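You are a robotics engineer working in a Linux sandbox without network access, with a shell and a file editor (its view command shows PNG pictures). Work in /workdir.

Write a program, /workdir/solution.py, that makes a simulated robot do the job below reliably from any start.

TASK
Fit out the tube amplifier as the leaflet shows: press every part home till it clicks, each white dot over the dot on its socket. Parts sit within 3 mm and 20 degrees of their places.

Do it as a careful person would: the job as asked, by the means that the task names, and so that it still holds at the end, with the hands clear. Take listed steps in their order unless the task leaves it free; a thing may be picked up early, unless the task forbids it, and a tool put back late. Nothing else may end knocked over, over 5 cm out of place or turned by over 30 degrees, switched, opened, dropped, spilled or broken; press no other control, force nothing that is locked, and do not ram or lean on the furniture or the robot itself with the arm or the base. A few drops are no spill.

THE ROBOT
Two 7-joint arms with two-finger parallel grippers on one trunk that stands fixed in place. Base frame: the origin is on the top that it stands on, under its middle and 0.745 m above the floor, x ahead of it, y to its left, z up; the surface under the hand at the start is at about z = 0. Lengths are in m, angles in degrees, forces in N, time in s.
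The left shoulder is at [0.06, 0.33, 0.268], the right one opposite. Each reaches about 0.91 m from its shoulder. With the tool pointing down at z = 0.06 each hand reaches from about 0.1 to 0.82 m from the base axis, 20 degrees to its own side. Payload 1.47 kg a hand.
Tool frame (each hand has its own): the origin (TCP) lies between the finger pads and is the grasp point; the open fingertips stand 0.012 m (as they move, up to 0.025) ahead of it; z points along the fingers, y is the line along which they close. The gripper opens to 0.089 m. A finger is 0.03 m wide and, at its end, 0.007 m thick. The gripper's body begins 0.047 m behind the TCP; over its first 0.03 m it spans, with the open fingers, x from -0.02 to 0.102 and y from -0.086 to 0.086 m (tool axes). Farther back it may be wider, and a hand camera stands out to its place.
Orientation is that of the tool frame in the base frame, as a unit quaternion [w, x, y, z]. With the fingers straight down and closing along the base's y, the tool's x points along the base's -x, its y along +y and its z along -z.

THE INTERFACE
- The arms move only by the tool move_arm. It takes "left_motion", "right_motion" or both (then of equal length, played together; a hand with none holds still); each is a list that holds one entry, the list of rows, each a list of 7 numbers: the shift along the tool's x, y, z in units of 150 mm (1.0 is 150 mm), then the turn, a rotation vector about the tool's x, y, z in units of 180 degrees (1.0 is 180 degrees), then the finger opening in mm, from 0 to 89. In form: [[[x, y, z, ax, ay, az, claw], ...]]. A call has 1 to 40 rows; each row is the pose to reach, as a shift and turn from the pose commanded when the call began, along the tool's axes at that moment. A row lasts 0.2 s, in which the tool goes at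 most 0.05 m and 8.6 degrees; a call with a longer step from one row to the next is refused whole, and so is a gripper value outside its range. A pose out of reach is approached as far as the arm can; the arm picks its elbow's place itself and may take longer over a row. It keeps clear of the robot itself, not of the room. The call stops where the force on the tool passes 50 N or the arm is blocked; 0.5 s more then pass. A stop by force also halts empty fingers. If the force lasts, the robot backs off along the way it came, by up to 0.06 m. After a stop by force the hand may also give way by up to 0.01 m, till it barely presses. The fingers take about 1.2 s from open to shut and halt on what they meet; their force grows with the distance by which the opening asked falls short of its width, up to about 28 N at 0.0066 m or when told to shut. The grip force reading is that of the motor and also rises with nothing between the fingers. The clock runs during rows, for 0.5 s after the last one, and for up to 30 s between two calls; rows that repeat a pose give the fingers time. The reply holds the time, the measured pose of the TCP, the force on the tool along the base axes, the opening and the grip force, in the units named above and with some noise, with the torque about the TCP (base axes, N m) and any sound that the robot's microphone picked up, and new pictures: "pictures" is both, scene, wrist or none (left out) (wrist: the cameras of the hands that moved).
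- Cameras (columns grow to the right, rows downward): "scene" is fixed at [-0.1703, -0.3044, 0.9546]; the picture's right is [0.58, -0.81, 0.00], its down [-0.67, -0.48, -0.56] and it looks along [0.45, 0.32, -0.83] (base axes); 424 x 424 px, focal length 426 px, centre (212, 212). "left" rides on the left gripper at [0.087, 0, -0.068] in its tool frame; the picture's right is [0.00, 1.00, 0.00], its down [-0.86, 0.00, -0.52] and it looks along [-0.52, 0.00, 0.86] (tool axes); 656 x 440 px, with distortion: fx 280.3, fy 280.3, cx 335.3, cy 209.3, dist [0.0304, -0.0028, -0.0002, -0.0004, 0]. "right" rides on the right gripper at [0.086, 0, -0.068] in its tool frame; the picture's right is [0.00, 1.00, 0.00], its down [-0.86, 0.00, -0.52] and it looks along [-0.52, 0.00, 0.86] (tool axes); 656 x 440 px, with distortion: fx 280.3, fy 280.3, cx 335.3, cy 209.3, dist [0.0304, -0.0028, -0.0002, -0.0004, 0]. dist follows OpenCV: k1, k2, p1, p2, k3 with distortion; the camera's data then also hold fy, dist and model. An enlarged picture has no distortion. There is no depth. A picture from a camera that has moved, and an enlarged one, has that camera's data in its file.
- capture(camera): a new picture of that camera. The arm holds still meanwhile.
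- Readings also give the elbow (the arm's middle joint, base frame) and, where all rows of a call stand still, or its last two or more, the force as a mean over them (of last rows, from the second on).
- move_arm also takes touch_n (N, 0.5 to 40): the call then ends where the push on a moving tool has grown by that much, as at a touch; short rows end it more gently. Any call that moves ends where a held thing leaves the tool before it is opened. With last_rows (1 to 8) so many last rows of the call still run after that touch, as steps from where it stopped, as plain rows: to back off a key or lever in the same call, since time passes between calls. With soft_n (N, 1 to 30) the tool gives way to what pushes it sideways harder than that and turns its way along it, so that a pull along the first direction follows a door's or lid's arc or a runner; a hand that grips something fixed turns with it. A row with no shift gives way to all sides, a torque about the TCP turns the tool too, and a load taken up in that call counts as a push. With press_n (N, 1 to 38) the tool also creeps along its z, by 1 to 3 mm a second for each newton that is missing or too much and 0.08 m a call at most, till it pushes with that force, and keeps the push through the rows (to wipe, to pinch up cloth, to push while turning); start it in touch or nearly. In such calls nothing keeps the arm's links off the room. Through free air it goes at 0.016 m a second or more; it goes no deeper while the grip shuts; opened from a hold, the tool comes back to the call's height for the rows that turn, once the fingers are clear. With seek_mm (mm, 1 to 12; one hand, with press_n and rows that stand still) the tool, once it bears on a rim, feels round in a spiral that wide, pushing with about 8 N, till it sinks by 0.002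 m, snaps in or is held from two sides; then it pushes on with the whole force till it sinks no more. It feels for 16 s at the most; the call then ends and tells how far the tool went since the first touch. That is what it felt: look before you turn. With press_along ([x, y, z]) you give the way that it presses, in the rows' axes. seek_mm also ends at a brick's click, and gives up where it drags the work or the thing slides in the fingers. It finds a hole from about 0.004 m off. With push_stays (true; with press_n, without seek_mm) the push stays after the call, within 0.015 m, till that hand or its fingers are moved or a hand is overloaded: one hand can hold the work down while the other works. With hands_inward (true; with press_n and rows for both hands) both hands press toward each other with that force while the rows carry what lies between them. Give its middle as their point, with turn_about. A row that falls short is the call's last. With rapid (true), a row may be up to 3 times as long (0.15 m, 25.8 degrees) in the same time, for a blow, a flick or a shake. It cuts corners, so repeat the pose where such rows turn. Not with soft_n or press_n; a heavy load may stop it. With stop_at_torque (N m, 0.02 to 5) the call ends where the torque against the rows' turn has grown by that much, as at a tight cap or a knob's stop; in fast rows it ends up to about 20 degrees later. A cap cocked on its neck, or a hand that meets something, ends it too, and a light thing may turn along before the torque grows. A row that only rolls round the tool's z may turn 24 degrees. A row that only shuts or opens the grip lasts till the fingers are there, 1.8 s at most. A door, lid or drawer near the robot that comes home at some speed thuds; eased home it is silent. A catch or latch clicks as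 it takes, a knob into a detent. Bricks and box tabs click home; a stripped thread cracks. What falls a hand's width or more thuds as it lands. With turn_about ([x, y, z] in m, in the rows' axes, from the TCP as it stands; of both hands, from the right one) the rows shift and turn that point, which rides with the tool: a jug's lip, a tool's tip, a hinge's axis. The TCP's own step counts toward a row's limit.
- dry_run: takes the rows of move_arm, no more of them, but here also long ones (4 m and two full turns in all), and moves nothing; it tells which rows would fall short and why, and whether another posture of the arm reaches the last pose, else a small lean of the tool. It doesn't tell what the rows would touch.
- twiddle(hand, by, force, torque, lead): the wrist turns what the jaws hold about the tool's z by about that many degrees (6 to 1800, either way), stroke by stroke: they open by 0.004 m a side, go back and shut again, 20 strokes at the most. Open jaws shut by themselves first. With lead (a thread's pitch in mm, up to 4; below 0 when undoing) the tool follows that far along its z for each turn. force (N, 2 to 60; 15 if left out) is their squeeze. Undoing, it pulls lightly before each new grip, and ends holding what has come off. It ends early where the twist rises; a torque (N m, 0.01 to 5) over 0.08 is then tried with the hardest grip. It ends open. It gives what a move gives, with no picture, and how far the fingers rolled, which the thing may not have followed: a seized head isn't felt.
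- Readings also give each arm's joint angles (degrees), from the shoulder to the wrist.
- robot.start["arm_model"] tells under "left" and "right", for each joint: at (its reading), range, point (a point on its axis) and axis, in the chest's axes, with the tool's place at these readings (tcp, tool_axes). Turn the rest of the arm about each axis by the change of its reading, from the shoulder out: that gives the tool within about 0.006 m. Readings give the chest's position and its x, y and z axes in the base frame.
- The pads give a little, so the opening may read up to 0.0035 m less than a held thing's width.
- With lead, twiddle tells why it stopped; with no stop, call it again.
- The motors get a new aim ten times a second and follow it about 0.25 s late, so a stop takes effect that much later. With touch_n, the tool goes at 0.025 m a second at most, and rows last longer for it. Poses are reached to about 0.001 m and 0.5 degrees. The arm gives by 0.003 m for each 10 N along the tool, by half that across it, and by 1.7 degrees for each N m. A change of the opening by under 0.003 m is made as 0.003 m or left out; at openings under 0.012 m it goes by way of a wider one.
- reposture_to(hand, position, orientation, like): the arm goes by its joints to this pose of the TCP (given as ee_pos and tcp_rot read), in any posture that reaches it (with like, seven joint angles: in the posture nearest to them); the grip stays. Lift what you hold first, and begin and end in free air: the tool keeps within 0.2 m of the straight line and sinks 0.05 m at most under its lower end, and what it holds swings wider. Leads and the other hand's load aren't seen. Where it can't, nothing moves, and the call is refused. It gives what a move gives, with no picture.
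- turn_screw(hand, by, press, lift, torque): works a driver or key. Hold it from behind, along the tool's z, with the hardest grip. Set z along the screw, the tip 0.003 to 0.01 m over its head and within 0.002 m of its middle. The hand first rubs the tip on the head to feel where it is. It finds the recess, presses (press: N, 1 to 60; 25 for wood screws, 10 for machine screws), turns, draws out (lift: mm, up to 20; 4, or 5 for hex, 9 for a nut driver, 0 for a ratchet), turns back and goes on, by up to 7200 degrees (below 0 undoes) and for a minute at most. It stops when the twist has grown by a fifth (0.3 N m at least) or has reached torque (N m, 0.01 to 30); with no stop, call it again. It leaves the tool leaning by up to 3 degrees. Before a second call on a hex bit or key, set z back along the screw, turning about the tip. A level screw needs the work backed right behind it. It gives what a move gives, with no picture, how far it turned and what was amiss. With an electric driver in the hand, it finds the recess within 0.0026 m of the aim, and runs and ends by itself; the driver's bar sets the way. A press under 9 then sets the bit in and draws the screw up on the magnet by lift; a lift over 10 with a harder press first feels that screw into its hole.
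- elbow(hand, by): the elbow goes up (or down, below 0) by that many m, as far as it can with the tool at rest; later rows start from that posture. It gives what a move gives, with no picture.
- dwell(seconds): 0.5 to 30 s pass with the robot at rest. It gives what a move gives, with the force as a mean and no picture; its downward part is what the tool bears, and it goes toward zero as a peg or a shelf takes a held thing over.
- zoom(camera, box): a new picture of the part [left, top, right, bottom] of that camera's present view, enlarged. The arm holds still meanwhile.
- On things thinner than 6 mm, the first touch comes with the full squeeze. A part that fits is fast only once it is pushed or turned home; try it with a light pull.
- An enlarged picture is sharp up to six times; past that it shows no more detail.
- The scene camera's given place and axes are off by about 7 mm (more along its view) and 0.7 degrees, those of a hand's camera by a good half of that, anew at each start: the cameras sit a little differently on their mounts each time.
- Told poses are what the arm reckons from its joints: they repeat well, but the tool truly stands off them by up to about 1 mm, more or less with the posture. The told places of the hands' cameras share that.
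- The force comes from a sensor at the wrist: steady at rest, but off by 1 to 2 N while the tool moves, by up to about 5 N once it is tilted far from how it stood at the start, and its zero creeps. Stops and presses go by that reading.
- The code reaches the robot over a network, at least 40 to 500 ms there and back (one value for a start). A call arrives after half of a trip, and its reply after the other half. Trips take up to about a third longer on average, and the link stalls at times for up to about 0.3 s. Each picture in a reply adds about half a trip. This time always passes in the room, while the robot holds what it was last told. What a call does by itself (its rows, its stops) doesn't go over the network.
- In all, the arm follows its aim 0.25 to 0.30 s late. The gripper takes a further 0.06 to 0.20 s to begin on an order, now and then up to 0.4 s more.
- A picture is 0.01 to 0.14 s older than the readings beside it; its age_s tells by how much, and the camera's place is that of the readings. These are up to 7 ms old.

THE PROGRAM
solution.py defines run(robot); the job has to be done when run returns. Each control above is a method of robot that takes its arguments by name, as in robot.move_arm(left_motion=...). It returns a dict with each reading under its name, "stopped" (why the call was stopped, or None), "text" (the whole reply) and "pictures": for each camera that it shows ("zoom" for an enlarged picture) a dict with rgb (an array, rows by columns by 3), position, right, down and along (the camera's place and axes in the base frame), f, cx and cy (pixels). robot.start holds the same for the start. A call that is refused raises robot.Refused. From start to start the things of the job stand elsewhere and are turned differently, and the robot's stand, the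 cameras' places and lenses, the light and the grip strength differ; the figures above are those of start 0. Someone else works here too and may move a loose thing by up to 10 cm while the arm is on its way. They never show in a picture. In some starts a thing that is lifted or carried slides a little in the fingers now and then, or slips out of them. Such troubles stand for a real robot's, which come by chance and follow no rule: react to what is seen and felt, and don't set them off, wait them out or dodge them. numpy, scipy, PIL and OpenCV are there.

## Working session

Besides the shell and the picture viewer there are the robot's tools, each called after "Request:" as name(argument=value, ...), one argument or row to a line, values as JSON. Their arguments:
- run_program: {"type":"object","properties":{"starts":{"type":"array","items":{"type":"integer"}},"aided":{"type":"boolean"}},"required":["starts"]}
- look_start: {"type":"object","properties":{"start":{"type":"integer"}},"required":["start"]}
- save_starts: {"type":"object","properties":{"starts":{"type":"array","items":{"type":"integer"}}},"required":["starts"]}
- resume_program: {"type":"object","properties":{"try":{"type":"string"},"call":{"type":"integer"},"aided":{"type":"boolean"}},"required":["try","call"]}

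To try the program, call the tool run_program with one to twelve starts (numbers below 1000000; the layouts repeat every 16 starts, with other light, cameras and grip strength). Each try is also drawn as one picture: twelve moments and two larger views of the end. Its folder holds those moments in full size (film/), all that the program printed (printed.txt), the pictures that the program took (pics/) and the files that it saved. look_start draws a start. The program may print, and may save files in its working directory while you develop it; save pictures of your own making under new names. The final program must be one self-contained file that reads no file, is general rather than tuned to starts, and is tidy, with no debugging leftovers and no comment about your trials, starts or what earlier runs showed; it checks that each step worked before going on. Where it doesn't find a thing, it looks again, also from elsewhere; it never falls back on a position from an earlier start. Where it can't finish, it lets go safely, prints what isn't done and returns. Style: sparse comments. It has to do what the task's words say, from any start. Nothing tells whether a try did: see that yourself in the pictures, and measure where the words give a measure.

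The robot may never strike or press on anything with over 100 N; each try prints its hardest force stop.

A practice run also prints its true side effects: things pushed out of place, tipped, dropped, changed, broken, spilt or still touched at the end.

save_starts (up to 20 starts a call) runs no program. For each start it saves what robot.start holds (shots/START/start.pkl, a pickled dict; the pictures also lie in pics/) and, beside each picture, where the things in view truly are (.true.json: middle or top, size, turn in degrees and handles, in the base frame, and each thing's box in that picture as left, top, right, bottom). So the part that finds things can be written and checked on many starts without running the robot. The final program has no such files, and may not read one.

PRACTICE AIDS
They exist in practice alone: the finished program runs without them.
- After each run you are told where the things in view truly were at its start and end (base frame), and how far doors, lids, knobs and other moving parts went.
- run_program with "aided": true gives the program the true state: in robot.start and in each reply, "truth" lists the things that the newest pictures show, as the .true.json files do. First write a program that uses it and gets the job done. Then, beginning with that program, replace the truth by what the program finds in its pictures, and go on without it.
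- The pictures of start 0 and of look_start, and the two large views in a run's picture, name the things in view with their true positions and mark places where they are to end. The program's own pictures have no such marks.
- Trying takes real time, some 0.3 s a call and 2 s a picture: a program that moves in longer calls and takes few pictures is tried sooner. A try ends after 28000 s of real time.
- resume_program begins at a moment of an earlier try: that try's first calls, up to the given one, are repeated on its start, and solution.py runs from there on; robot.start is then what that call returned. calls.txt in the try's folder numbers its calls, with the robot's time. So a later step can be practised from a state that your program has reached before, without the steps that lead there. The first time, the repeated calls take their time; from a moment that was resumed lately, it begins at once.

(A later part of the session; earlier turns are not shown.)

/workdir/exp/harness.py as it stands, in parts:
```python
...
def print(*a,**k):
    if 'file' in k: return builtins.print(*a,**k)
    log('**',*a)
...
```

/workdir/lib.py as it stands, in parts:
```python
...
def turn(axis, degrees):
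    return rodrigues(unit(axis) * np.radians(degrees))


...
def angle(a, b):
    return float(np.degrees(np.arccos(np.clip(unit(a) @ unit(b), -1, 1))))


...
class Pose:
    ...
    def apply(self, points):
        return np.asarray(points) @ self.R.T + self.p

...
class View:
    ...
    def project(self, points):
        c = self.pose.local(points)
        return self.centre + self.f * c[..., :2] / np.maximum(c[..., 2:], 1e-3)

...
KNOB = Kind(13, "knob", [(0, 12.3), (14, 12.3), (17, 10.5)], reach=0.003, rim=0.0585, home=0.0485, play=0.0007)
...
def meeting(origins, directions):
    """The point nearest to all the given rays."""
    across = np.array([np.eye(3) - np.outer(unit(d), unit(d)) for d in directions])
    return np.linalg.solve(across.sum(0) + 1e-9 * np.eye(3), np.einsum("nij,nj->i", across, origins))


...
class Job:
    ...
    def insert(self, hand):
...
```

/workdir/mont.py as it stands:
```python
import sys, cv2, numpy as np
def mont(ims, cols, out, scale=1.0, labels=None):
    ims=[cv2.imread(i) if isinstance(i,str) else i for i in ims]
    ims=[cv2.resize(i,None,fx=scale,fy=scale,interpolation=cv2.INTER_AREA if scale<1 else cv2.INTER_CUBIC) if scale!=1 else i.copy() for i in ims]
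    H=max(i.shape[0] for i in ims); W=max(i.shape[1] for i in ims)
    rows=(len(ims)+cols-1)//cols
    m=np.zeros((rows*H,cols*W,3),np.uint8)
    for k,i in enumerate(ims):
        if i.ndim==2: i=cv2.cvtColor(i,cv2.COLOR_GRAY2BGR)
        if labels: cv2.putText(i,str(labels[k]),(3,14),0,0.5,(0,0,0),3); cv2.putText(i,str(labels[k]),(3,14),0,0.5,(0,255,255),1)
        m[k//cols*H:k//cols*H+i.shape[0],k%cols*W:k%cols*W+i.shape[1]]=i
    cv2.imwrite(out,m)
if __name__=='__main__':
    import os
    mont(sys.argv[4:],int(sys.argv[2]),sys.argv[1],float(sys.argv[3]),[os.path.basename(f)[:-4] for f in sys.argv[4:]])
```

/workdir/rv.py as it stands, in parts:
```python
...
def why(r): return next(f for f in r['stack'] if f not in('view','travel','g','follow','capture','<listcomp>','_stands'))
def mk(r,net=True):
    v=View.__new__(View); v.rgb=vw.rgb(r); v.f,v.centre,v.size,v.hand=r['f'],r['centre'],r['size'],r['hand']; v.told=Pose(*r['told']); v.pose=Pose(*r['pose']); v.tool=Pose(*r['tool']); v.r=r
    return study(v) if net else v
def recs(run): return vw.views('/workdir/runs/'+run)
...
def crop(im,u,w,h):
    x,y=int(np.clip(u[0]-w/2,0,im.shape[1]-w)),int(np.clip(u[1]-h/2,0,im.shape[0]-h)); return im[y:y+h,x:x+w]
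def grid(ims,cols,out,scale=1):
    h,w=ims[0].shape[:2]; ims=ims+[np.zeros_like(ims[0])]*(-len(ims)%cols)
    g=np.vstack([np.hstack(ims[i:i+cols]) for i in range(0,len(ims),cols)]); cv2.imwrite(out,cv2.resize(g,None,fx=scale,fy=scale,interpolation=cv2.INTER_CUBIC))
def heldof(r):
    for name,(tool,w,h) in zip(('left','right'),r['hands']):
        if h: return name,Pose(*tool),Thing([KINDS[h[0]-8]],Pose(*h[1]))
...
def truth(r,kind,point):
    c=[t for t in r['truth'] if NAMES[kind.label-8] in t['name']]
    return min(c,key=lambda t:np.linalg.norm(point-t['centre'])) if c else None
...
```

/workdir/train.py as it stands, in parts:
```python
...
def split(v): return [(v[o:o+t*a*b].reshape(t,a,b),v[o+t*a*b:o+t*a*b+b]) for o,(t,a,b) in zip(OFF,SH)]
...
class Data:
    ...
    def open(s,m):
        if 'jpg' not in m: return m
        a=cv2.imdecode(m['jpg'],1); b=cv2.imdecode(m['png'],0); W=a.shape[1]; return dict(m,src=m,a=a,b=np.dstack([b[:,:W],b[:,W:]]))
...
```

View /workdir/tmp/o.png

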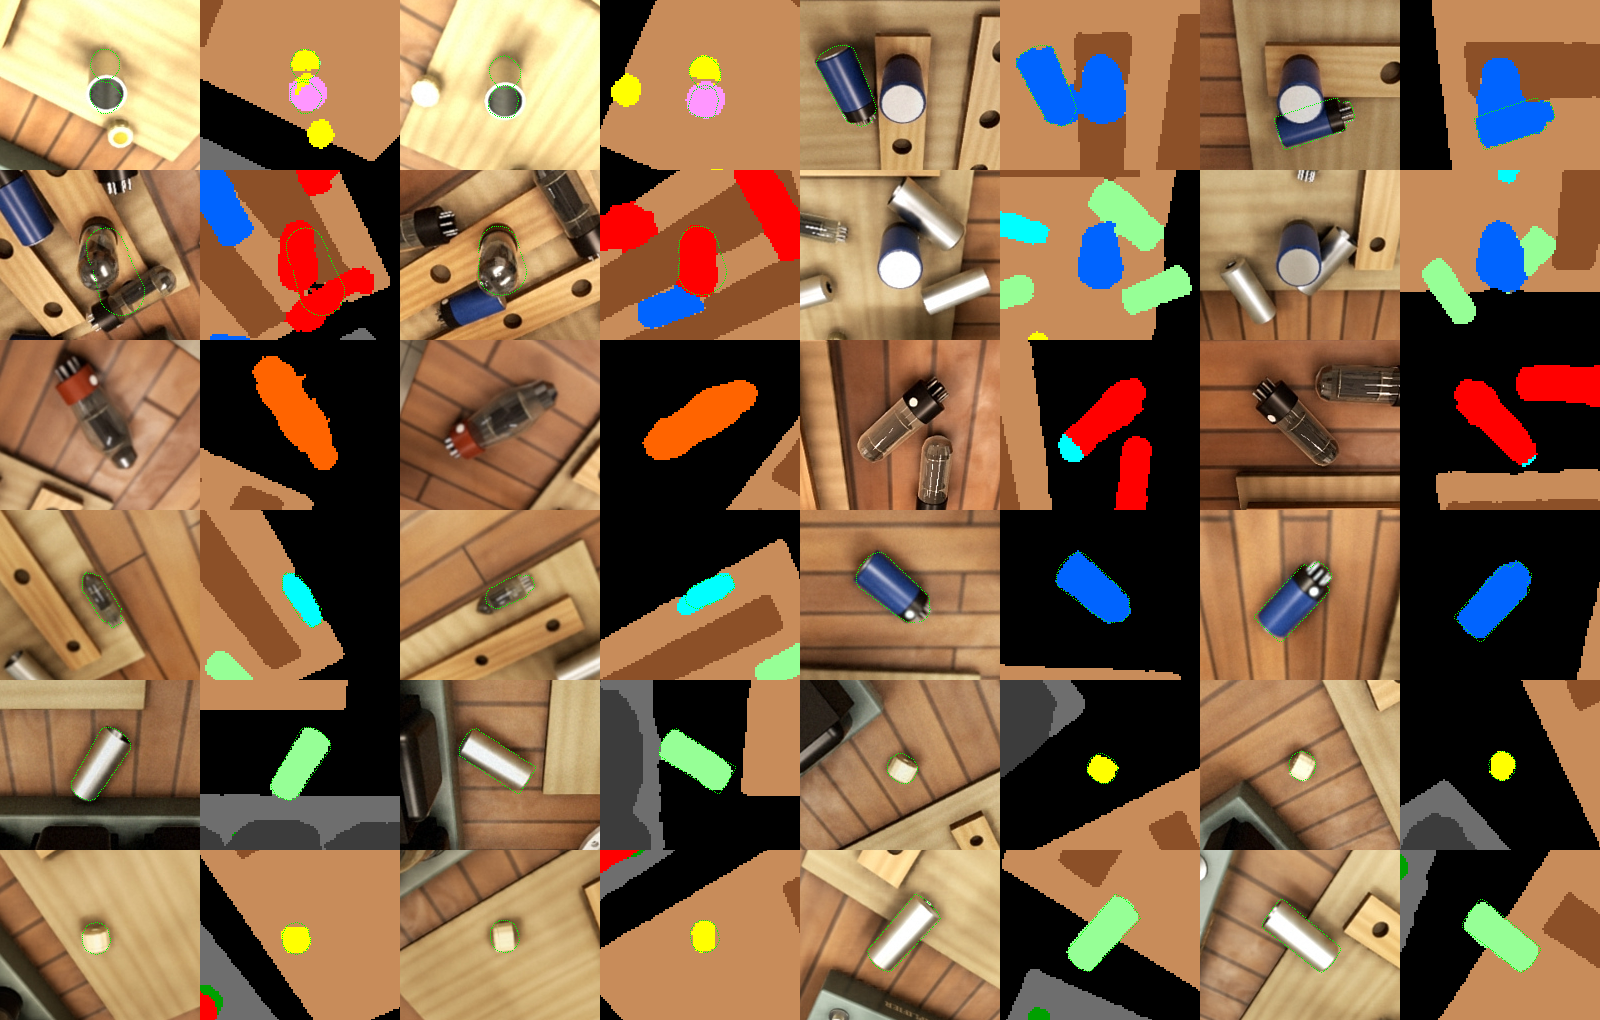

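```bash
cd /workdir; export OMP_NUM_THREADS=1; cat > tmp/miss2.py <<'EOF'
import sys; sys.path.insert(0,'/workdir'); sys.path.insert(0,'/workdir/tmp')
from rv import *
np.set_printoptions(precision=1,suppress=True,linewidth=170)
for arg in sys.argv[2:]:
    s,n=arg.split(':'); R=list(recs(sys.argv[1]+'_start'+s)); i=[r['n'] for r in R].index(int(n)); a,b=R[i-1:i+1]; V=[mk(a),mk(b)]
    aim=meeting([v.pose.p for v in V],[v.pose.R@turn(X,12)@Z for v in V]); c=min((t['centre'] for t in b['truth']),key=lambda c:np.linalg.norm(aim-c))
    print(arg,[[((sp.middle-v.project(c)).round().tolist(),round(sp.worth,1),int(sp.odds.argmax())) for sp in v.spots if np.linalg.norm(sp.middle-v.project(c))<40] for v in V],'ray angle %.0f'%angle(V[0].pose.p-c,V[1].pose.p-c))
EOF
python3 tmp/miss2.py 034 129:459 131:106 132:760 135:45 140:114 143:511
```

```text
129:459 [[([-3.0, 7.0], 1.0, 2)], [([7.0, 28.0], 1.0, 2)]] ray angle 32
131:106 [[([-1.0, 3.0], 1.0, 1)], [([2.0, 7.0], 1.0, 1)]] ray angle 32
132:760 [[([4.0, -4.0], 1.0, 2)], [([16.0, 5.0], 1.0, 2)]] ray angle 31
135:45 [[([-6.0, -8.0], 1.0, 0)], [([1.0, -4.0], 1.0, 0)]] ray angle 28
140:114 [[([2.0, 4.0], 1.0, 1)], [([6.0, 3.0], 1.0, 1)]] ray angle 28
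143:511 [[([0.0, -3.0], 1.0, 3)], [([1.0, -5.0], 1.0, 3)]] ray angle 29
```

```bash
cd /workdir; export OMP_NUM_THREADS=1; cat > tmp/kn.py <<'EOF'
import sys; sys.path.insert(0,'/workdir'); sys.path.insert(0,'/workdir/tmp')
from rv import *
import glob
ims=[]; out=[]
for d in sorted(glob.glob('/workdir/runs/034*')):
    run=d.split('/')[-1]; R=list(recs(run))
    for i,r in enumerate(R):
        if why(r)!='take' or i<2 or why(R[i-1])!='look': continue
        T=Pose(*r['tool']); t=truth(r,KNOB,T.apply(Z*.07))
        if not t or np.linalg.norm(T.apply(Z*.07)-t['centre'])>.025: continue
        rs=R[i-2:i+1]; nx=[x for x in R[i+1:i+3] if why(x)=='take_aim']; out.append((run,r['n'],t,rs,nx))
pickle.dump(out,open('/workdir/tmp/kn.pkl','wb')); print(len(out),[(o[0][-3:],o[1],o[2]['tilt']) for o in out if o[2]['tilt']>5])
for run,n,t,rs,nx in [o for o in out if o[2]['tilt']>50][:9]+out[:2]:
    for r in rs+(nx[-1:] or rs[-1:]):
        v=mk(r); c=t['centre'] if r in rs else (heldof(r)[1]@heldof(r)[2].pose).apply(Z*.008); u=v.project(c); s=int(v.f*.022/np.linalg.norm(v.pose.p-c))*2
        H=cv2.resize(cv2.applyColorMap(v.odds[...,-1],cv2.COLORMAP_JET)*(v.odds[...,13:14]>128),tuple(v.size.tolist()),interpolation=cv2.INTER_NEAREST)
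        ims+=[cv2.resize(crop(x,u,s,s),(120,120),interpolation=cv2.INTER_CUBIC) for x in (np.ascontiguousarray(v.rgb[...,::-1]),H)]
grid(ims,8,'/workdir/tmp/o.png')
EOF
python3 tmp/kn.py
```

```text
44 [('131', 1135, 87), ('132', 1559, 87), ('132', 1684, 87), ('132', 1752, 87), ('137', 1081, 87), ('137', 1098, 87), ('137', 1134, 87), ('137', 1152, 87), ('137', 1170, 87), ('137', 1321, 87), ('143', 1168, 33), ('143', 1184, 33), ('143', 1200, 33)]Traceback (most recent call last):
  File "/workdir/tmp/kn.py", line 15, in <module>
    v=mk(r); c=t['centre'] if r in rs else (heldof(r)[1]@heldof(r)[2].pose).apply(Z*.008); u=v.project(c); s=int(v.f*.022/np.linalg.norm(v.pose.p-c))*2
                              ^^^^^^^
ValueError: operands could not be broadcast together with shapes (140576,) (138329,) 
```

View /workdir/tmp/o.png

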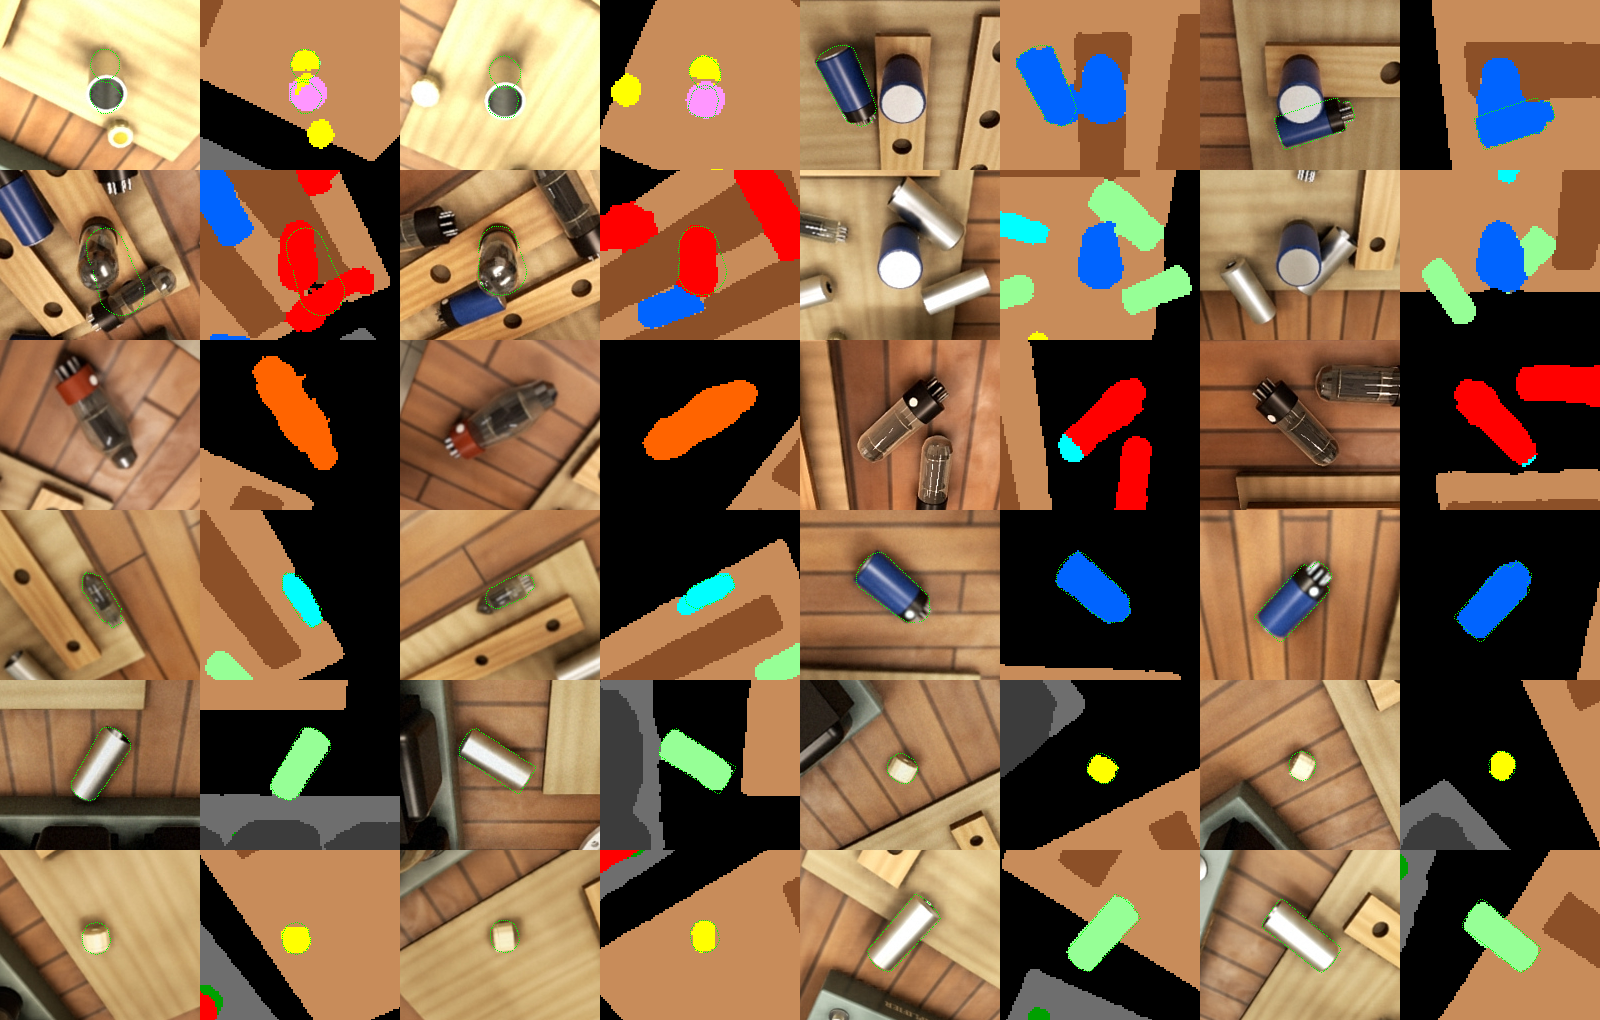

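```bash
cd /workdir; export OMP_NUM_THREADS=1; sed -i "s/c=t\['centre'\] if r in rs else/c=t['centre'] if why(r)!='take_aim' else/" tmp/kn.py; python3 tmp/kn.py | cut -c1-50
```

```text
44 [('131', 1135, 87), ('132', 1559, 87), ('132', 
```

View /workdir/tmp/o.png

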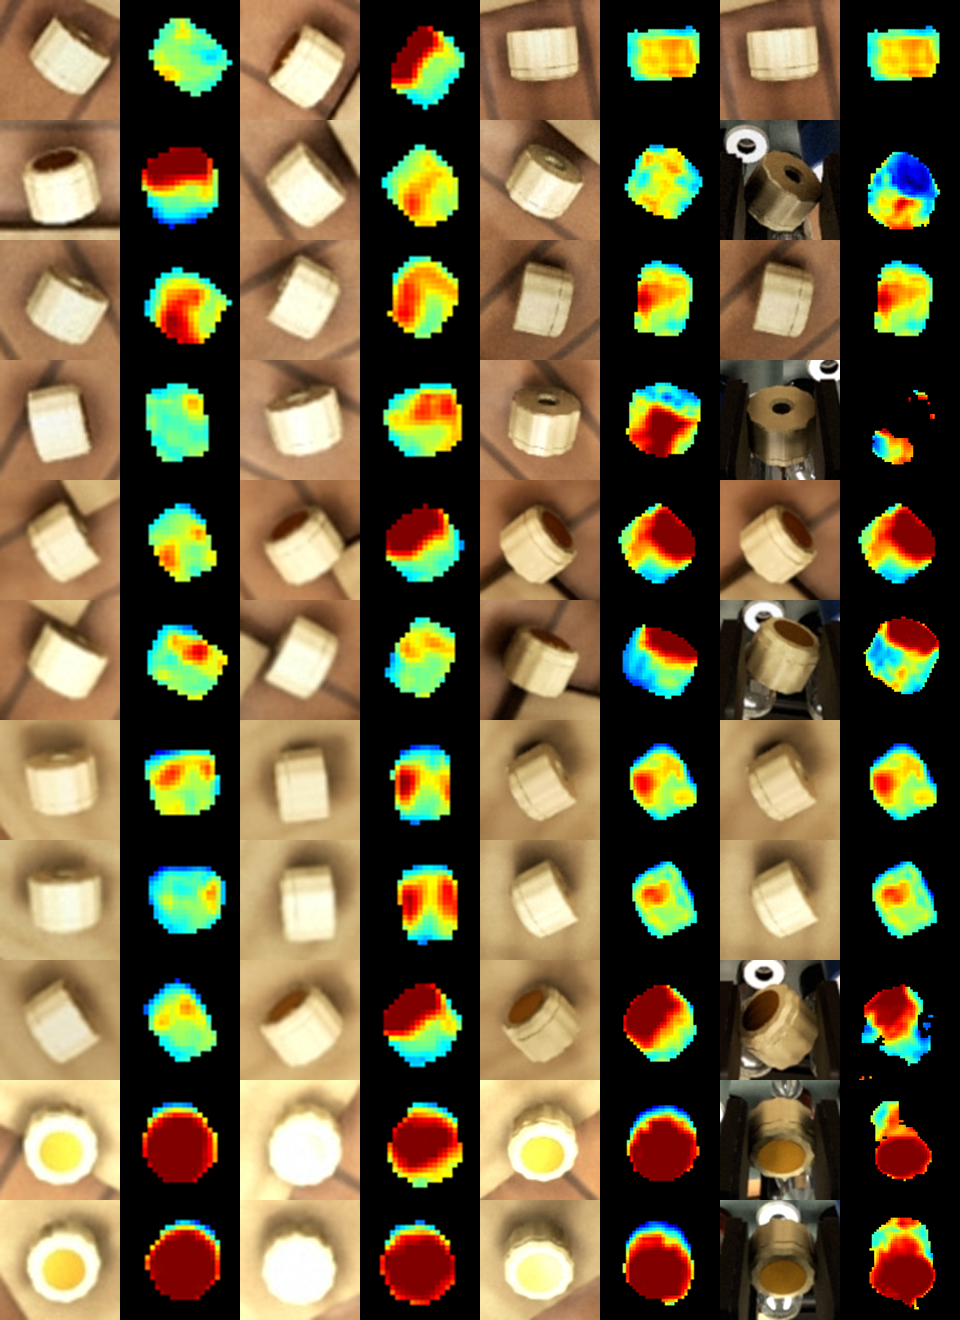

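```bash
cd /workdir && ls && wc -l src/*
```

```text
__pycache__
bg.py
build.py
dev.py
ds
ed.py
exp
fake.py
inhand.py
label0.py
label1.py
lg.sh
lib.py
mkds.py
mont.py
pack.py
pics
pushes.py
raster.py
refine.py
runs
rv.py
shots
solution.py
sprites.py
src
start0
tmp
track.py
train.py
vw.py
waitfor.sh
  117 src/a_base.py
  273 src/b_arm.py
  173 src/c_shapes.py
  374 src/d_sight.py
  195 src/e_grips.py
  112 src/f_bench.py
  632 src/g_job.py
 1876 total
```

```bash
cd /workdir && cat src/a_base.py src/b_arm.py
```

```text
"""Fit out the tube amplifier: find the parts, stand them up between the two hands, press them home."""
import base64
import contextlib
import copy
import functools
import itertools
import lzma
import re
from dataclasses import dataclass, field, replace

import cv2
import numpy as np
from scipy.linalg import block_diag
from scipy.spatial import ConvexHull
from scipy.spatial.transform import Rotation

X, Y, Z = np.eye(3)
DOWN = np.diag([-1.0, 1.0, -1.0])
OPEN = 0.089


class Setback(Exception):
    """A step did not work out; the caller looks again and retries."""


class Moved(Setback):
    """Things are no longer where they were seen; the whole table has to be looked over."""


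def unit(v):
    v = np.asarray(v, float)
    return v / max(np.linalg.norm(v), 1e-12)


def cross(a, b):
    return np.array([a[1] * b[2] - a[2] * b[1], a[2] * b[0] - a[0] * b[2], a[0] * b[1] - a[1] * b[0]])


def rodrigues(w):
    return cv2.Rodrigues(np.asarray(w, float))[0]


def rotvec(R):
    return Rotation.from_matrix(R).as_rotvec()


def turn(axis, degrees):
    return rodrigues(unit(axis) * np.radians(degrees))


def wrap(degrees):
    return (degrees + 180.0) % 360.0 - 180.0


def heading(v):
    return float(np.degrees(np.arctan2(v[1], v[0])))


def level(degrees):
    return np.array([np.cos(np.radians(degrees)), np.sin(np.radians(degrees)), 0.0])


def angle(a, b):
    return float(np.degrees(np.arccos(np.clip(unit(a) @ unit(b), -1, 1))))


def swing(a, b):
    """Rotation vector of the shortest turn from direction a to direction b."""
    return unit(cross(a, b)) * np.radians(angle(a, b))


def frame(z, x):
    z = unit(z)
    x = unit(x - (x @ z) * z)
    return np.column_stack([x, cross(z, x), z])


def pointing_down(camera_side):
    return frame(-Z, level(camera_side))


@dataclass
class Pose:
    p: np.ndarray = field(default_factory=lambda: np.zeros(3))
    R: np.ndarray = field(default_factory=lambda: np.eye(3))

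    def __matmul__(self, other):
        return Pose(self.p + self.R @ other.p, self.R @ other.R)

    def inverse(self):
        return Pose(-self.R.T @ self.p, self.R.T)

    def apply(self, points):
        return np.asarray(points) @ self.R.T + self.p

    def local(self, points):
        return (np.asarray(points) - self.p) @ self.R

    def shifted(self, by):
        return Pose(self.p + by, self.R)

    def advanced(self, by):
        return self.shifted(by * self.axis)

    def rolled(self, degrees):
        return Pose(self.p, self.R @ turn(Z, degrees))

    def gap(self, other):
        return np.linalg.norm(self.p - other.p), np.degrees(np.linalg.norm(rotvec(self.R.T @ other.R)))

    def kinship(self, poses, distance, degrees):
        """About how many of the poses are much like this one."""
        return sum(np.exp(-(off / distance) ** 2 - (turned / degrees) ** 2) for off, turned in map(self.gap, poses))

    @property
    def axis(self):
        return self.R[:, 2]


# ---------------------------------------------------------------- arms

class Chain:
    """Kinematics of one arm."""

    STIFFNESS = np.array([1300, 1100, 750, 750, 500, 700, 700])  # N m per radian

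    def __init__(self, model, chest):
        self.chest = chest
        self.at = np.radians(model["at"])
        self.low, self.high = np.radians(model["range"]).T
        self.points = np.array(model["point"])
        self.axes = np.array([unit(a) for a in model["axis"]])
        self.tool = Pose(np.array(model["tcp"]), np.array(model["tool_axes"]).T)
        self.shoulder = chest.apply(self.points[0])

    def forward(self, q):
        R, p = self.chest.R, self.chest.p
        points, axes = np.empty((7, 3)), np.empty((7, 3))
        for i in range(7):
            points[i], axes[i] = R @ self.points[i] + p, R @ self.axes[i]
            R = R @ rodrigues(self.axes[i] * (q[i] - self.at[i]))
            p = points[i] - R @ self.points[i]
        return Pose(p, R) @ self.tool, points, axes

    def converge(self, q, goal, locked=None):
        """The joint angles near q that put the tool at the goal, or None."""
        for _ in range(25):
            tool, points, axes = self.forward(q)
            error = np.r_[goal.p - tool.p, 0.25 * cv2.Rodrigues(goal.R @ tool.R.T)[0].ravel()]
            if np.abs(error).max() < 0.001:
                return q
            J = np.vstack([np.cross(axes, tool.p - points).T, 0.25 * axes.T]) * (np.arange(7) != locked)
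            move = J.T @ np.linalg.solve(J @ J.T + 1e-4 * np.eye(6), error)
            q = q + move * min(1.0, 0.4 / max(np.abs(move).max(), 1e-9))
        return None

    def solve(self, goal):
        """The posture that has the elbow on top, or as near that as the wrist's range allows."""
        q = np.radians([heading(goal.p - 0.25 * goal.axis - self.shoulder) * self.axes[0, 2], -10, 0, 100, 0, 90, 0])
        tool, _, axes = self.forward(q)
        q[6] = np.radians(heading(tool.R.T @ goal.R[:, 0])) * (axes[6] @ tool.axis)
        q = self.converge(q, goal, locked=2)
        if q is None:
            return None
        wrist = wrap(np.degrees(q[6]))
        q[6] = np.radians(np.clip(wrist, -168, 168))
        return q if abs(wrist) <= 168 else self.converge(q, goal, locked=6)

    def follow(self, q, poses):
        """The posture at the end of a short path that starts from q."""
        for pose in poses:
            q = None if q is None else self.converge(q, pose)
        return q

    def yielding(self, q):
        """How far the tool shifts and turns for each newton that pushes it up."""
        tool, points, axes = self.forward(q)
        J = np.vstack([np.cross(axes, tool.p - points).T, axes.T])
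        return np.split(J @ (J[2] / self.STIFFNESS), 2)

    def strain(self, q):
        """Grows as a joint nears its end, the elbow straightens or it swings aside."""
        if q is None:
            return np.inf
        room = np.degrees(np.minimum(q - self.low, self.high - q))
        room[3] = min(room[3] * 2, np.degrees(q[3]) - 20)
        cost = np.sum(np.clip(1 - room / 20, 0, None) ** 2) + q[2] ** 2 + (max(0, 70 - np.degrees(q[3])) / 25) ** 2
        return float(cost) if room.min() > 2 else np.inf


def between(a, b, stride=0.04, twist=8.0):
    """Evenly spaced poses that lead from a to b."""
    step = rotvec(a.R.T @ b.R)
    count = int(np.ceil(max(np.linalg.norm(b.p - a.p) / stride, np.degrees(np.linalg.norm(step)) / twist, 1)))
    return [Pose(a.p + t * (b.p - a.p), a.R @ rodrigues(t * step)) for t in np.arange(1, count + 1) / count]


class View:
    """An undistorted picture with its camera."""

    def __init__(self, picture, hand=None, tool=None):
        self.hand, self.tool = hand, tool
        self.rgb = np.ascontiguousarray(picture["rgb"][:, :, :3])
        self.f = float(picture["f"])
        self.centre = np.array([picture["cx"], picture["cy"]], float) - 0.5
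        if "dist" in picture:
            K = np.array([[self.f, 0, self.centre[0]], [0, picture.get("fy", self.f), self.centre[1]], [0, 0, 1]])
            plain = K.copy()
            plain[1, 1] = self.f
            maps = cv2.initUndistortRectifyMap(K, np.asarray(picture["dist"], float), None, plain,
                                               self.rgb.shape[1::-1], cv2.CV_32FC1)
            self.rgb = cv2.remap(self.rgb, *maps, cv2.INTER_CUBIC, borderMode=cv2.BORDER_REPLICATE)
        self.told = Pose(np.array(picture["position"], float),
                         frame(np.array(picture["along"]), np.array(picture["right"])))
        self.pose = self.told
        self.size = np.array(self.rgb.shape[1::-1])

    def project(self, points):
        c = self.pose.local(points)
        return self.centre + self.f * c[..., :2] / np.maximum(c[..., 2:], 1e-3)

    def rays(self, pixels):
        d = (np.asarray(pixels, float) - self.centre) / self.f
        return np.concatenate([d, np.ones(d.shape[:-1] + (1,))], -1) @ self.pose.R.T

    def within(self, frame_):
        """The same picture with its camera given in another frame."""
        view = copy.copy(self)
        view.pose = frame_.inverse() @ self.pose
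        return view

    def inside(self, pixels, margin=0):
        return np.all((pixels >= margin) & (pixels <= self.size - 1 - margin), -1)


class Ear:
    """Counts the clicks of parts going home. Where one pops loose, the place is kept till it has clicked again."""

    def __init__(self):
        self.clicks, self.pops = 0, []

    def listen(self, reply, place):
        for sound in re.findall("snap|click|pop", " ".join(re.findall("heard:.*", reply["text"]))):
            if sound == "pop":
                self.pops.append(place)
            elif self.pops:
                self.pops.pop()
            else:
                self.clicks += 1


class Hand:
    """One arm with its gripper and camera."""

    def __init__(self, robot, name, ear):
        start = robot.start
        self.robot, self.name, self.ear = robot, name, ear
        self.side = 1 if name == "left" else -1
        self.chain = Chain(start["arm_model"][name],
                           Pose(np.array(start["chest position"]), np.array(start["chest axes"]).T))
        self.base = self.chain.shoulder * [1, 1, 0]
        self.asked, self.balked = OPEN, []
        self.read(start)
        self.aim = self.tool
        self.mount = self.tool.inverse() @ View(start["pictures"][name]).told
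        self.trim = Pose()
        self.held = self.grip = None
        self.sure = False

    def read(self, reply):
        w, x, y, z = reply[self.name + "_tcp_rot"]
        self.tool = Pose(np.array(reply[self.name + "_ee_pos"], float), Rotation.from_quat([x, y, z, w]).as_matrix())
        self.q = np.radians(reply[self.name + "_joint angles"])
        self.force = np.array(reply[self.name + "_contact_force"], float)
        self.width = float(reply[self.name + "_grip_width"])
        self.ear.listen(reply, self.tool.p)

    def arrive(self, reply, goal):
        """Take in the reply to a move and tell whether the goal was reached."""
        self.read(reply)
        (off, turned), load = self.tool.gap(goal), np.linalg.norm(self.force)
        arrived = not reply["stopped"] and off < 0.012 + 0.001 * load and turned < 3 + 0.1 * load
        self.aim = goal if arrived else self.tool
        if self.held and ("left the tool" in str(reply["stopped"]) or abs(self.width - self.grip.width) > 0.002):
            self.check_hold()
        return arrived

    def check_hold(self):
        held, self.held = self.held, None
        self.jaws(0)
        if self.width < 0.004:
            raise Moved(f"the {held.kind.name} slipped out of the fingers")
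        self.held, self.grip.width = held, self.width

    def move(self, goal, opening=None, stride=0.03, **options):
        """One straight move; tells whether it got to the goal."""
        poses = between(self.aim, goal, max(stride, self.aim.gap(goal)[0] / 38))
        steps = [self.aim.inverse() @ pose for pose in poses + [goal] * (len(poses) > 1)]
        self.asked = self.asked if opening is None else float(np.clip(opening, 0, OPEN))
        rows = [[*map(float, step.p / 0.15), *map(float, rotvec(step.R) / np.pi), 1000 * self.asked] for step in steps]
        return self.arrive(self.robot.move_arm(**{self.name + "_motion": [rows]}, **options), goal)

    def go(self, goal, opening=None):
        if not self.move(goal, opening) or self.tool.gap(goal)[0] > 0.004:
            self.aim = self.tool
            raise Setback(f"the {self.name} hand stopped short")

    def feel(self, goal, force, stride=0.002):
        """Move straight to the goal or till the push grows by force; tells whether something was met."""
        return not self.move(goal, stride=stride, touch_n=force)

    def bear(self, goal):
        """Creep straight down or up to the goal, and give the resistance after each step.

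        The arm yields sideways under load, so it aims beside the goal by as much. It also follows a guide a little."""
        rest, (shift, tip), load, guided = self.force, self.chain.yielding(self.q), np.zeros(3), np.zeros(3)
        way = np.sign(goal.p[2] - self.tool.p[2])
        for _ in range(45):
            coming = load[2] - 3 * way * (abs(load[2]) > 2)
            aim = goal.p + guided - coming * shift
            moved = self.move(Pose(np.r_[aim[:2], self.aim.p[2] + 0.002 * way], rodrigues(-coming * tip) @ goal.R))
            load = self.force - rest
            guided = np.clip(guided + 0.0002 * (load - np.clip(load, -0.7, 0.7)), -0.0015, 0.0015)
            yield -way * load[2]
            if not moved or way * (self.tool.p[2] - goal.p[2]) > 0:
                return

    def ease(self):
        """Take the load off without stirring."""
        self.move(self.tool)

    def jaws(self, opening):
        self.move(self.aim, opening)

    def let_go(self, play, away):
        self.held = None
        self.jaws(self.width + play)
        self.move(self.aim.shifted(away), stride=0.015)

    def swing_to(self, goal, posture):
        """Go by the joints; tells whether the robot accepted the way."""
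        x, y, z, w = Rotation.from_matrix(goal.R).as_quat().tolist()
        try:
            reply = self.robot.reposture_to(hand=self.name, position=goal.p.tolist(), orientation=[w, x, y, z],
                                            like=np.degrees(posture).tolist())
        except self.robot.Refused:
            return False
        if not self.arrive(reply, goal):
            raise Setback(f"the {self.name} hand stopped on its way")
        return True

    def roll_to(self, wrist):
        """Turn the last joint alone to that angle."""
        posture = np.r_[self.q[:6], np.radians(wrist)]
        tool, _, axes = self.chain.forward(self.q)
        if not self.swing_to(self.aim.rolled((wrist - np.degrees(self.q[6])) * (axes[6] @ tool.axis)), posture):
            raise Setback(f"the {self.name} hand cannot roll here")

    def crowding(self, pose):
        """The cost of having the wrist or the camera near the other arm's shoulder."""
        spine = pose.apply([[0, 0, -0.06], [0, 0, -0.18], [0, 0, -0.3], [0.065, 0, -0.08]])
        room = np.linalg.norm((spine - self.base * [1, -1, 1])[:, :2], axis=1).min()
        return 5 * (max(0, 0.21 - room) / 0.08) ** 2 if room > 0.12 else np.inf

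    def effort(self, *poses):
        """The cost of going to the first pose and on through the others."""
        q = self.chain.solve(poses[0])
        if q is None:
            return np.inf
        return np.abs(q - self.q).max() / 8 + max(self.chain.strain(self.chain.follow(q, [pose])) + self.crowding(pose)
                                                  + 3 * pose.kinship(self.balked, 0.05, 15) for pose in poses)

    def stretch(self, point):
        """The cost of working at that point from above; 8 where the hand cannot."""
        way = (point - self.base)[:2]
        pose = Pose(point, pointing_down(heading(point - self.base * [1, -1, 1])))
        strain = self.chain.strain(self.chain.solve(Pose(point, pointing_down(heading(way)))))
        return min(8.0, strain + self.crowding(pose) + 2 * max(0, np.linalg.norm(way) - 0.45))

    def camera_at(self, eye, target, side):
        """Tool pose that puts the camera at eye, on the given side of the tool, with target clear of the fingers."""
        sight = frame(target - eye, cross(Z, -level(side)))
        return Pose(np.asarray(eye, float), sight @ turn(X, -12)) @ self.mount.inverse()

    def capture(self):
        reply = self.robot.capture(camera=self.name)
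        self.ear.listen(reply, self.tool.p)
        view = View(reply["pictures"][self.name], self.name, self.tool)
        view.pose = view.told @ self.trim
        return study(view)
```

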